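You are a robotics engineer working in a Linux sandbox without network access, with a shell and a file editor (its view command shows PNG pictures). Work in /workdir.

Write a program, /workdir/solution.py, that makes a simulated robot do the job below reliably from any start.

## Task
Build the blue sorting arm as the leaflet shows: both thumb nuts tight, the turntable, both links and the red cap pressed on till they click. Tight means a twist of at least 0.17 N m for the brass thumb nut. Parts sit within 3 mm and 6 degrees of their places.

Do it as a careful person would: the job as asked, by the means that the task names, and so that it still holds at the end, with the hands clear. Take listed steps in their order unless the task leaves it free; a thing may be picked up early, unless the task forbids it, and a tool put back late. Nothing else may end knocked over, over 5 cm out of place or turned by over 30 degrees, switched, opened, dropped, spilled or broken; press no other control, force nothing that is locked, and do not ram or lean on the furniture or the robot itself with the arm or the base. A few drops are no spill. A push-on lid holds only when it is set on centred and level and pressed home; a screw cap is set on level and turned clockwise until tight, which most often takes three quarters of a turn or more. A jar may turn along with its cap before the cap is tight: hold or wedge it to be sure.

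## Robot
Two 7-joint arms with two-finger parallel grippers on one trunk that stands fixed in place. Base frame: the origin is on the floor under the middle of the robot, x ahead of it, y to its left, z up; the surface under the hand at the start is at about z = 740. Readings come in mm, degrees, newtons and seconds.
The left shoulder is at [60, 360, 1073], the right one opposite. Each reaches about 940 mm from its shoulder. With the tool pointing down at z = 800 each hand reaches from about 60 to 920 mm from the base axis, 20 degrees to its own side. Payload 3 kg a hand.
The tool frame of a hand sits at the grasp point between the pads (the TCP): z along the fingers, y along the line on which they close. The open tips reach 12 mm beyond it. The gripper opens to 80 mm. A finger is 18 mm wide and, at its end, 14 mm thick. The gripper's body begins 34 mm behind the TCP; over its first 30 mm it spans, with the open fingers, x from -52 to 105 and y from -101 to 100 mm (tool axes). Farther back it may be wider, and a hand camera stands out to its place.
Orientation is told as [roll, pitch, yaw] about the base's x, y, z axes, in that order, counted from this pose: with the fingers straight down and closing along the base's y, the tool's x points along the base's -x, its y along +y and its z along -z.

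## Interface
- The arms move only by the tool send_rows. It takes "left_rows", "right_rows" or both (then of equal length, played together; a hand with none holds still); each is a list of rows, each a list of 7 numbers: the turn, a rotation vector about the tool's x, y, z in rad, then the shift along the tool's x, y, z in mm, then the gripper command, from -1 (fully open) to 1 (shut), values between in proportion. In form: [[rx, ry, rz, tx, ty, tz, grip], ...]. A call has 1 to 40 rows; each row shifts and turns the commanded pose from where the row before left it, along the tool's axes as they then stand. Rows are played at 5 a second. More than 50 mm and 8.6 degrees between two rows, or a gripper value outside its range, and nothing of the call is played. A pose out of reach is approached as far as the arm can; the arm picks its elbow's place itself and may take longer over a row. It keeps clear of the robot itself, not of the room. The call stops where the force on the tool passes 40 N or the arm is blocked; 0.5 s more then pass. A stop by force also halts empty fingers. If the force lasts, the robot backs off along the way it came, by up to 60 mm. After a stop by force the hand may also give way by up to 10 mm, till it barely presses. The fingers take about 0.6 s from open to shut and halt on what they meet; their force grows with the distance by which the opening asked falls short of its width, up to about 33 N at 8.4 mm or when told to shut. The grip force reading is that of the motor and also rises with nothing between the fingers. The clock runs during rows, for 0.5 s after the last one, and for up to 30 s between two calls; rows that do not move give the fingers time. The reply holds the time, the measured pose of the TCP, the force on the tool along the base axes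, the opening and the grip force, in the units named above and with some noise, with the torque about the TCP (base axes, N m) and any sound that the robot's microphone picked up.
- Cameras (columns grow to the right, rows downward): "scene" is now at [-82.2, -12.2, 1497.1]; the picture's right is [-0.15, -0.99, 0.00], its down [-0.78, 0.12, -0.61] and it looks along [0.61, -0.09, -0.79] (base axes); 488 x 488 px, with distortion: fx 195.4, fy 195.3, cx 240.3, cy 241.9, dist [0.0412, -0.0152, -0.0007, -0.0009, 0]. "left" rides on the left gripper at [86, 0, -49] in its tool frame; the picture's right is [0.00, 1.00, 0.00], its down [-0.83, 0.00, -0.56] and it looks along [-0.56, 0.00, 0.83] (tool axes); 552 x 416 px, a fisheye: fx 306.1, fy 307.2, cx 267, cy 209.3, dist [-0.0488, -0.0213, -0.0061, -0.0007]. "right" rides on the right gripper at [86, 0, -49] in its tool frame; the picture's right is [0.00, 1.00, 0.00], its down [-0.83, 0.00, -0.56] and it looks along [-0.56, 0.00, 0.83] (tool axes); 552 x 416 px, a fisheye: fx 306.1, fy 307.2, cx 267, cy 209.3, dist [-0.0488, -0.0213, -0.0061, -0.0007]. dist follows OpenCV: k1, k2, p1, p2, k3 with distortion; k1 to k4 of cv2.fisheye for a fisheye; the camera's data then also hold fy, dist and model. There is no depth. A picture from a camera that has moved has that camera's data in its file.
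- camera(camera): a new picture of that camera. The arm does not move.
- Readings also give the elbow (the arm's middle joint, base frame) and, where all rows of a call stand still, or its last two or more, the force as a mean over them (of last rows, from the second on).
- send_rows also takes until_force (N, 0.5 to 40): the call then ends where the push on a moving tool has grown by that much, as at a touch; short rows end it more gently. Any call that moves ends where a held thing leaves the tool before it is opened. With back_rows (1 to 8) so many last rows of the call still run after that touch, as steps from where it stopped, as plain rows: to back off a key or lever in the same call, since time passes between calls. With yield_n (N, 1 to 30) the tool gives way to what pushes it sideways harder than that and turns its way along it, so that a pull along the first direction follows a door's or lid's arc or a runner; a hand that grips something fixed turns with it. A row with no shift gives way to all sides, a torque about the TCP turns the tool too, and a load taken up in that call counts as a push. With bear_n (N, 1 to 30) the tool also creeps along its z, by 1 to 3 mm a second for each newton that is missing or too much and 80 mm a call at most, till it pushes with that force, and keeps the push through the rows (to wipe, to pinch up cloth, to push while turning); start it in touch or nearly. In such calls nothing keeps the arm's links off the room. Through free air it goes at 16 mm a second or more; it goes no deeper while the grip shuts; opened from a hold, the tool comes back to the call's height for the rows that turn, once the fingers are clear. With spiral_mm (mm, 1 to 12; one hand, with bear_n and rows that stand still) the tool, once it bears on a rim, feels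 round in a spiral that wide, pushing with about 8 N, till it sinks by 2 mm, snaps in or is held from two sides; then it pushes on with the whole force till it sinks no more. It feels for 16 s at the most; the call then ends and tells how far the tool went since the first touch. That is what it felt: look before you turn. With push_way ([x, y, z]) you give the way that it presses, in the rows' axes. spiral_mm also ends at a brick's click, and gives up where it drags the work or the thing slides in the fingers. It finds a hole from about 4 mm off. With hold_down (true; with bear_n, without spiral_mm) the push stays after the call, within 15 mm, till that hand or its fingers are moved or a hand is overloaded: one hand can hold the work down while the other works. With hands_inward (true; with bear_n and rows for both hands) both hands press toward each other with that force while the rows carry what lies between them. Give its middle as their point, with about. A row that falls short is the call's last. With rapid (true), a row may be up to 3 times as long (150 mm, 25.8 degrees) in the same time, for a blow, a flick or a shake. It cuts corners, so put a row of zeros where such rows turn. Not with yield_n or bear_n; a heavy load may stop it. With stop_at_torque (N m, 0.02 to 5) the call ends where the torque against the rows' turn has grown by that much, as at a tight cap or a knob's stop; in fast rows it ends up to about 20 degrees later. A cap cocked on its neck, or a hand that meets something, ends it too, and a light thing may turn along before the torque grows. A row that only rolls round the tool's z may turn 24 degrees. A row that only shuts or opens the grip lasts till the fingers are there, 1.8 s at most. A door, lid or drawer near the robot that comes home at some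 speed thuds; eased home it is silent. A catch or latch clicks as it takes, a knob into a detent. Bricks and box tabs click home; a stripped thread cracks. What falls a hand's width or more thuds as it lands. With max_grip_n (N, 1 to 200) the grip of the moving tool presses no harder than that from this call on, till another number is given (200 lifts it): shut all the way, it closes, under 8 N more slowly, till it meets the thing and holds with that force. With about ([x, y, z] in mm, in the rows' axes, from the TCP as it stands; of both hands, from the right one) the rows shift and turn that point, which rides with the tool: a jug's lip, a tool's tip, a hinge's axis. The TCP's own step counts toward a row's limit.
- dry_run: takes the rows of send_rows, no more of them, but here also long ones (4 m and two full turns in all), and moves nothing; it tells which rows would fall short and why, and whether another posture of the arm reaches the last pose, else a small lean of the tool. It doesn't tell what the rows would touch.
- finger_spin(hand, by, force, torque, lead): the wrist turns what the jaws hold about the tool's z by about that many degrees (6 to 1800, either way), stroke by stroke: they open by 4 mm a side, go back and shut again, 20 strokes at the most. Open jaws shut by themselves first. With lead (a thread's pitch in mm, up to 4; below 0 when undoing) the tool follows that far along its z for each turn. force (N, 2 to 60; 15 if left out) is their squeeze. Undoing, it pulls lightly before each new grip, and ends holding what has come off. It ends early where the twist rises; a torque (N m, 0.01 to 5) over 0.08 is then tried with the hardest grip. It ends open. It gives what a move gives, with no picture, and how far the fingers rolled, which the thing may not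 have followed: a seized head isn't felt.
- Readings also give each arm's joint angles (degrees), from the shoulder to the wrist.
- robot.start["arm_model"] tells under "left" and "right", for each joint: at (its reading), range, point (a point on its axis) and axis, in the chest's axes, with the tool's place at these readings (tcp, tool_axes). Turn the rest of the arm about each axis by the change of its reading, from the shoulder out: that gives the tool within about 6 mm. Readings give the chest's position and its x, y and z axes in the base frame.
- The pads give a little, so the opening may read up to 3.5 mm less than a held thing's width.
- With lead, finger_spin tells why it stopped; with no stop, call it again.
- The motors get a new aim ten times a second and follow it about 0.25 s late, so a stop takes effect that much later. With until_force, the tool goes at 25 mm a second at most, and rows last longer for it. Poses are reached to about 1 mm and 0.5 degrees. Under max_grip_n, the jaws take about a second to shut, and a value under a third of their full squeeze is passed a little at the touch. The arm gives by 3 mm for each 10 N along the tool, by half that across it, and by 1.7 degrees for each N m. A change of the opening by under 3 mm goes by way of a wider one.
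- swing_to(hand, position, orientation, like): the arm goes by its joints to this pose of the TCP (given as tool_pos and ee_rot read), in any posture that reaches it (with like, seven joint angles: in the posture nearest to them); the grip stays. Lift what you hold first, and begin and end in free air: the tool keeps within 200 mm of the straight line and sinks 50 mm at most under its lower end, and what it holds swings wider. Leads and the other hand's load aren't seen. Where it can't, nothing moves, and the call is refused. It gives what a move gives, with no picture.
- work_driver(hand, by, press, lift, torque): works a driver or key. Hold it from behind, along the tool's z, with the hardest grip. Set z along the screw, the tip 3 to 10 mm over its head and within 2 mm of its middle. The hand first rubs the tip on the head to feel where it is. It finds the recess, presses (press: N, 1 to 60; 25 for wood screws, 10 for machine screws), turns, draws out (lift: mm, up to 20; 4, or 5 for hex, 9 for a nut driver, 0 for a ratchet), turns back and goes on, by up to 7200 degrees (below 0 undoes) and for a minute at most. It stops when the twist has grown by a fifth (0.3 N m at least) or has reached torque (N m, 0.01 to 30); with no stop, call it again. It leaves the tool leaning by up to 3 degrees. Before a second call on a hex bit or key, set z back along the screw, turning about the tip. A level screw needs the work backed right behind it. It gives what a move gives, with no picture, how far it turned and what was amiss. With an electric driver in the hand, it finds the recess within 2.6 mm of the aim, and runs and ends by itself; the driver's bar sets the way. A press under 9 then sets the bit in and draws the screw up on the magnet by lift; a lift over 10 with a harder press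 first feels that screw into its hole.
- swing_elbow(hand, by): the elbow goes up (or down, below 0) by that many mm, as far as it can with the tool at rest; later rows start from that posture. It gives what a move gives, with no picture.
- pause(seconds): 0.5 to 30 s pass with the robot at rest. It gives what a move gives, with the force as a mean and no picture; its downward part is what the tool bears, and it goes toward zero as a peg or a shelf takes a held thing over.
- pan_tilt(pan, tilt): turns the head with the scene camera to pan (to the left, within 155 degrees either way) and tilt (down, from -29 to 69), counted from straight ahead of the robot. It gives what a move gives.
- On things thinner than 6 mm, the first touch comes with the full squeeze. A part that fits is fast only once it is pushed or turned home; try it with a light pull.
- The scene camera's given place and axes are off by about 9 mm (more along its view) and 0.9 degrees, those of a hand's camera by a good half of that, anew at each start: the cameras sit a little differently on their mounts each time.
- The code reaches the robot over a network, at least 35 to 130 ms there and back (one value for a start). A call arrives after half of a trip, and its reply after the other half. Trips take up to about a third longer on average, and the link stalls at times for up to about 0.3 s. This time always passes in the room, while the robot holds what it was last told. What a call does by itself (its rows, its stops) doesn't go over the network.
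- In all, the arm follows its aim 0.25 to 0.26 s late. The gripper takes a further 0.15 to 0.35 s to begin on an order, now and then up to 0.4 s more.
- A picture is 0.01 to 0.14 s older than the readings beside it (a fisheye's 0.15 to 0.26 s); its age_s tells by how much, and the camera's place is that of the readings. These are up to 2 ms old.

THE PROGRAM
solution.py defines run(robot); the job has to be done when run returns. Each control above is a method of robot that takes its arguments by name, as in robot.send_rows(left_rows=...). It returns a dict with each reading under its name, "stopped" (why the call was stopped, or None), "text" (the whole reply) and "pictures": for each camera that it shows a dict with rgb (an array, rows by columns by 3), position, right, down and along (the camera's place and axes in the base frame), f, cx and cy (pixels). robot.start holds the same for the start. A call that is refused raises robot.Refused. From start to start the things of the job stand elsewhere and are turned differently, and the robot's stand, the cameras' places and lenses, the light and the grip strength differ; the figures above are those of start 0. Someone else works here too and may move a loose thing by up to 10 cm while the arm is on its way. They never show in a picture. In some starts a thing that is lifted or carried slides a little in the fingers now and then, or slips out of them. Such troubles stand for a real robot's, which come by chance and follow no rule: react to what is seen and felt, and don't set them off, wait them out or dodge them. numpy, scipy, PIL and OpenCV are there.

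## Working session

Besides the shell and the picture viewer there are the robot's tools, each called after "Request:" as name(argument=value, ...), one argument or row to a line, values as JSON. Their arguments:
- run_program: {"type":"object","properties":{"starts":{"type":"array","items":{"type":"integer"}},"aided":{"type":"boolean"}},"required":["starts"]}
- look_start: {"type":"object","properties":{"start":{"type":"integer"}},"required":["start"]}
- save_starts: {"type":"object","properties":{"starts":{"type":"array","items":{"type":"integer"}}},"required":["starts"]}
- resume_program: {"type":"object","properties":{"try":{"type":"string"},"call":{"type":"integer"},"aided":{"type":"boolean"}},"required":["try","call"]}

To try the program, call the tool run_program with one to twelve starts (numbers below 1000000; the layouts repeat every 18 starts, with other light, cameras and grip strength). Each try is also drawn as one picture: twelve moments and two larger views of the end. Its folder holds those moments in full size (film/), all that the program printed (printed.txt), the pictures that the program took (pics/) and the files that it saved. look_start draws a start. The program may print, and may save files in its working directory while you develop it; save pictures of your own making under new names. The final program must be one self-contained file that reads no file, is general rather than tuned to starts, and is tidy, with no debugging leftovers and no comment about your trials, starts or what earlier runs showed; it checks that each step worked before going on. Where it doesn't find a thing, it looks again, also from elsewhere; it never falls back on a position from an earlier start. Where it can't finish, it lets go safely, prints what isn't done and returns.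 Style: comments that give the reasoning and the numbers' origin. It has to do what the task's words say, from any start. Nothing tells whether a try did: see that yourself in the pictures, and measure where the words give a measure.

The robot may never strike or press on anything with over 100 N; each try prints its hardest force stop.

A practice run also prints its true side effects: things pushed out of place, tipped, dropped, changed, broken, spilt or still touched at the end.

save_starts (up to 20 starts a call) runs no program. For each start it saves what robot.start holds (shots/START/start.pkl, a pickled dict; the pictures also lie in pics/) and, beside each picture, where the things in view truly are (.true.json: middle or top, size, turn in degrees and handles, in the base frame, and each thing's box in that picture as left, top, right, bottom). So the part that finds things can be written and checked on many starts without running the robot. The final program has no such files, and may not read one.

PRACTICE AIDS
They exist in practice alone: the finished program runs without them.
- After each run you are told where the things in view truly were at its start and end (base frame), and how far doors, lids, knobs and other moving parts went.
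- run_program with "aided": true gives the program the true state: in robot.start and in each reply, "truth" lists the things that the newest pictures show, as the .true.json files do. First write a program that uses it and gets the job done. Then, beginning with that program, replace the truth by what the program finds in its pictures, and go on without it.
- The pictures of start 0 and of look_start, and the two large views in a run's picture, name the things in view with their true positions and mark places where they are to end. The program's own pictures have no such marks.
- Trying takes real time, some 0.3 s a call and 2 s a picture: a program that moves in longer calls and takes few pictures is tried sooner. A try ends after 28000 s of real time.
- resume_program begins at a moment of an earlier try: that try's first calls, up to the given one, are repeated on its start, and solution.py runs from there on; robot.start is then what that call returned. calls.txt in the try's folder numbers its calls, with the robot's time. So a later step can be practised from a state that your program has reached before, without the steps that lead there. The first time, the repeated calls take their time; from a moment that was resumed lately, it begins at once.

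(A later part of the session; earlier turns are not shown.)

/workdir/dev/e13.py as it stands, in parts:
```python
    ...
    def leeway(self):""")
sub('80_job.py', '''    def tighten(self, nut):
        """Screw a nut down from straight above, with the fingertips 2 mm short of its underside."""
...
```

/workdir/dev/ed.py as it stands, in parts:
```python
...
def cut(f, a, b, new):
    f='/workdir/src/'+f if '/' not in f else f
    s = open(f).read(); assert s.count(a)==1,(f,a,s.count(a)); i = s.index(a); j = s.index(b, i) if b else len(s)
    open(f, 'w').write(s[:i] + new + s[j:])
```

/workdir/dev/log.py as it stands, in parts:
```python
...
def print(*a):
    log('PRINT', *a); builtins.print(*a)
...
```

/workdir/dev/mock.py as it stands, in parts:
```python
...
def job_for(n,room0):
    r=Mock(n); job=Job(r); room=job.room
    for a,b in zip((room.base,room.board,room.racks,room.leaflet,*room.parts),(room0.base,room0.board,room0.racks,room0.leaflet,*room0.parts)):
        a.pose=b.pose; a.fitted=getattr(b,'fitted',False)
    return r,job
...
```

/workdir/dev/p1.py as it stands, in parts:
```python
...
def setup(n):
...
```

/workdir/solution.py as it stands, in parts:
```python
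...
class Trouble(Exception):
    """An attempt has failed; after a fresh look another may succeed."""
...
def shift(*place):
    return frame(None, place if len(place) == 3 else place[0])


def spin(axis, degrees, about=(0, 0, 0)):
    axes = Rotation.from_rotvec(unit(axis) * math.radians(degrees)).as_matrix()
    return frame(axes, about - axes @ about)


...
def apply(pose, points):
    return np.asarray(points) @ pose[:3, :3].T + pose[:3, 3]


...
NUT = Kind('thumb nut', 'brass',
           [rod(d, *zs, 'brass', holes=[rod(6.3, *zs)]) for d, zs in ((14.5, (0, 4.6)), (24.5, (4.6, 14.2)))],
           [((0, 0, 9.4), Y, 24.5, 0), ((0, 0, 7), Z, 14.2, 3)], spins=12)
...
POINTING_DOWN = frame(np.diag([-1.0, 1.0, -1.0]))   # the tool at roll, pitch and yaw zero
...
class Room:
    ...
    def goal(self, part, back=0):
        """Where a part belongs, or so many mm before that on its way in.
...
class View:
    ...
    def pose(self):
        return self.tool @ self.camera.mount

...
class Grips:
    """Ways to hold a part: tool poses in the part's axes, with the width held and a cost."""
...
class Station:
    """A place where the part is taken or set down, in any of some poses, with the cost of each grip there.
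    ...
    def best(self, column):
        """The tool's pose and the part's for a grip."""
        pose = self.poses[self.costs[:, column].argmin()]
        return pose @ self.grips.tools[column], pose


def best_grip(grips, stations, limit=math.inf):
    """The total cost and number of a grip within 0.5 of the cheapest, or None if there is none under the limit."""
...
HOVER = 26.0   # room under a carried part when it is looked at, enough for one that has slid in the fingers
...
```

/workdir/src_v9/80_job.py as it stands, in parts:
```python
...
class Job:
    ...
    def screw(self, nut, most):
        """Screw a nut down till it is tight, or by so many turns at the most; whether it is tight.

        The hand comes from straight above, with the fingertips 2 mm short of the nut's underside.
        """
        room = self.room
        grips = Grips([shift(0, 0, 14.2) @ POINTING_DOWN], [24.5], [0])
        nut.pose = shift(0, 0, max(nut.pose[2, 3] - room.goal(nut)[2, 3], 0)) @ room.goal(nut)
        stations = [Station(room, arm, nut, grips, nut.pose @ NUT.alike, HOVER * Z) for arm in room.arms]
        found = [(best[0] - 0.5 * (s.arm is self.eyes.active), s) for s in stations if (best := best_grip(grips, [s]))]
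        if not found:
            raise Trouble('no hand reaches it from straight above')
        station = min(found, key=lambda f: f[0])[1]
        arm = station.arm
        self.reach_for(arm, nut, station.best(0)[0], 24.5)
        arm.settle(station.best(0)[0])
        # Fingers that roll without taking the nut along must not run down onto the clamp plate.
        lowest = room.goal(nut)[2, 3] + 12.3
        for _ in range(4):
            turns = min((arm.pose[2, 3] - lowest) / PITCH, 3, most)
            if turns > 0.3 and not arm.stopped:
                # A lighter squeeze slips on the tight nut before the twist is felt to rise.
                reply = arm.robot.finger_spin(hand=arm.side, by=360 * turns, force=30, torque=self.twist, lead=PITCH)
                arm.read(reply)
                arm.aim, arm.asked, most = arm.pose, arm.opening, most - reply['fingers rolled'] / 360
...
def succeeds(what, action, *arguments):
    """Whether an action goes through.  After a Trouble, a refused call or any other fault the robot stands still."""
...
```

```bash
cd /workdir; cp solution.py dev/solution_040.py; cd dev; export OMP_NUM_THREADS=1 OPENBLAS_NUM_THREADS=1
cat > b7.py <<'E'
from mock import *
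for tilt in (0,1.0,1.5,2.2):
    r,job=job_for(14,setup(14)); room=job.room
    servo,plate,left,right=room.parts[:4]
    for p in (servo,plate,left,right): p.pose=room.goal(p); p.fitted=True
    right.fast=True; left.pose=shift(0,0,.6)@left.pose
    plate.pose=spin(X,tilt,apply(plate.pose,np.array([0,-56.,0])))@plate.pose
    r.nuts={k:1944 for k in range(-20,20)}
    ok=sol.succeeds('nut',job.advance,left)
    print('plate remembered as tilted by',tilt,'->',ok,left.done,flush=True)
E
echo OLD; timeout 25 python3 b7.py
cat > e14.py <<'E'
from ed import *
cut('80_job.py', "        grips = Grips([shift(0, 0, 14.2)", "        station = min(found", '''        nut.pose = shift(0, 0, max(nut.pose[2, 3] - room.goal(nut)[2, 3], 0)) @ room.goal(nut)
        for lift in (0, 1.5, 3):   # higher, if the clamp plate was seen with this end up
            grips = Grips([shift(0, 0, 14.2 + lift) @ POINTING_DOWN], [24.5], [0])
            stations = [Station(room, arm, nut, grips, nut.pose @ NUT.alike, HOVER * Z) for arm in room.arms]
            found = [(best[0] - 0.5 * (s.arm is self.eyes.active), s) for s in stations if (best := best_grip(grips, [s]))]
            if found:
                break
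        else:
            raise Trouble('no hand reaches it from straight above')
''')
E
python3 e14.py; cd ..; ./build.sh; cd dev; (timeout 70 python3 mock.py 14 > m1.txt 2>&1 &); echo NEW; timeout 25 python3 b7.py; diff solution_040.py ../solution.py; sleep 30; cat m1.txt
```

```text
OLD
      spin left 1 900 2160
plate remembered as tilted by 0 -> True True
    nut no hand reaches it from straight above
plate remembered as tilted by 1.0 -> False False
    nut no hand reaches it from straight above
plate remembered as tilted by 1.5 -> False False
    nut no hand reaches it from straight above
plate remembered as tilted by 2.2 -> False False
NEW
      spin left 1 900 2160
plate remembered as tilted by 0 -> True True
      spin left 1 1080 2160
plate remembered as tilted by 1.0 -> True True
      spin left 1 1080 2160
plate remembered as tilted by 1.5 -> True True
      spin left 1 1080 2160
plate remembered as tilted by 2.2 -> True True
2508d2507
<         grips = Grips([shift(0, 0, 14.2) @ POINTING_DOWN], [24.5], [0])
2510,2512c2509,2515
<         stations = [Station(room, arm, nut, grips, nut.pose @ NUT.alike, HOVER * Z) for arm in room.arms]
<         found = [(best[0] - 0.5 * (s.arm is self.eyes.active), s) for s in stations if (best := best_grip(grips, [s]))]
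<         if not found:
---
>         for lift in (0, 1.5, 3):   # higher, if the clamp plate was seen with this end up
>             grips = Grips([shift(0, 0, 14.2 + lift) @ POINTING_DOWN], [24.5], [0])
>             stations = [Station(room, arm, nut, grips, nut.pose @ NUT.alike, HOVER * Z) for arm in room.arms]
>             found = [(best[0] - 0.5 * (s.arm is self.eyes.active), s) for s in stations if (best := best_grip(grips, [s]))]
>             if found:
>                 break
>         else:
      spin left 1 1080 1080
      spin left 1 864 1944
      spin right -5 1080 1080
      spin right -5 1080 2160
      spin right 1 684 2160
```

```bash
cd /workdir; for i in $(seq 30); do grep -q layout dev/m1.txt && break; sleep 1; done; tail -n 1 dev/m1.txt; cmp solution.py dev/sol.py && python3 -m py_compile solution.py && echo "clean build"
```

```text
layout 14 left [] t 715 calls 459 pics 121 swings 8 q3 44 cpu 53
clean build
```

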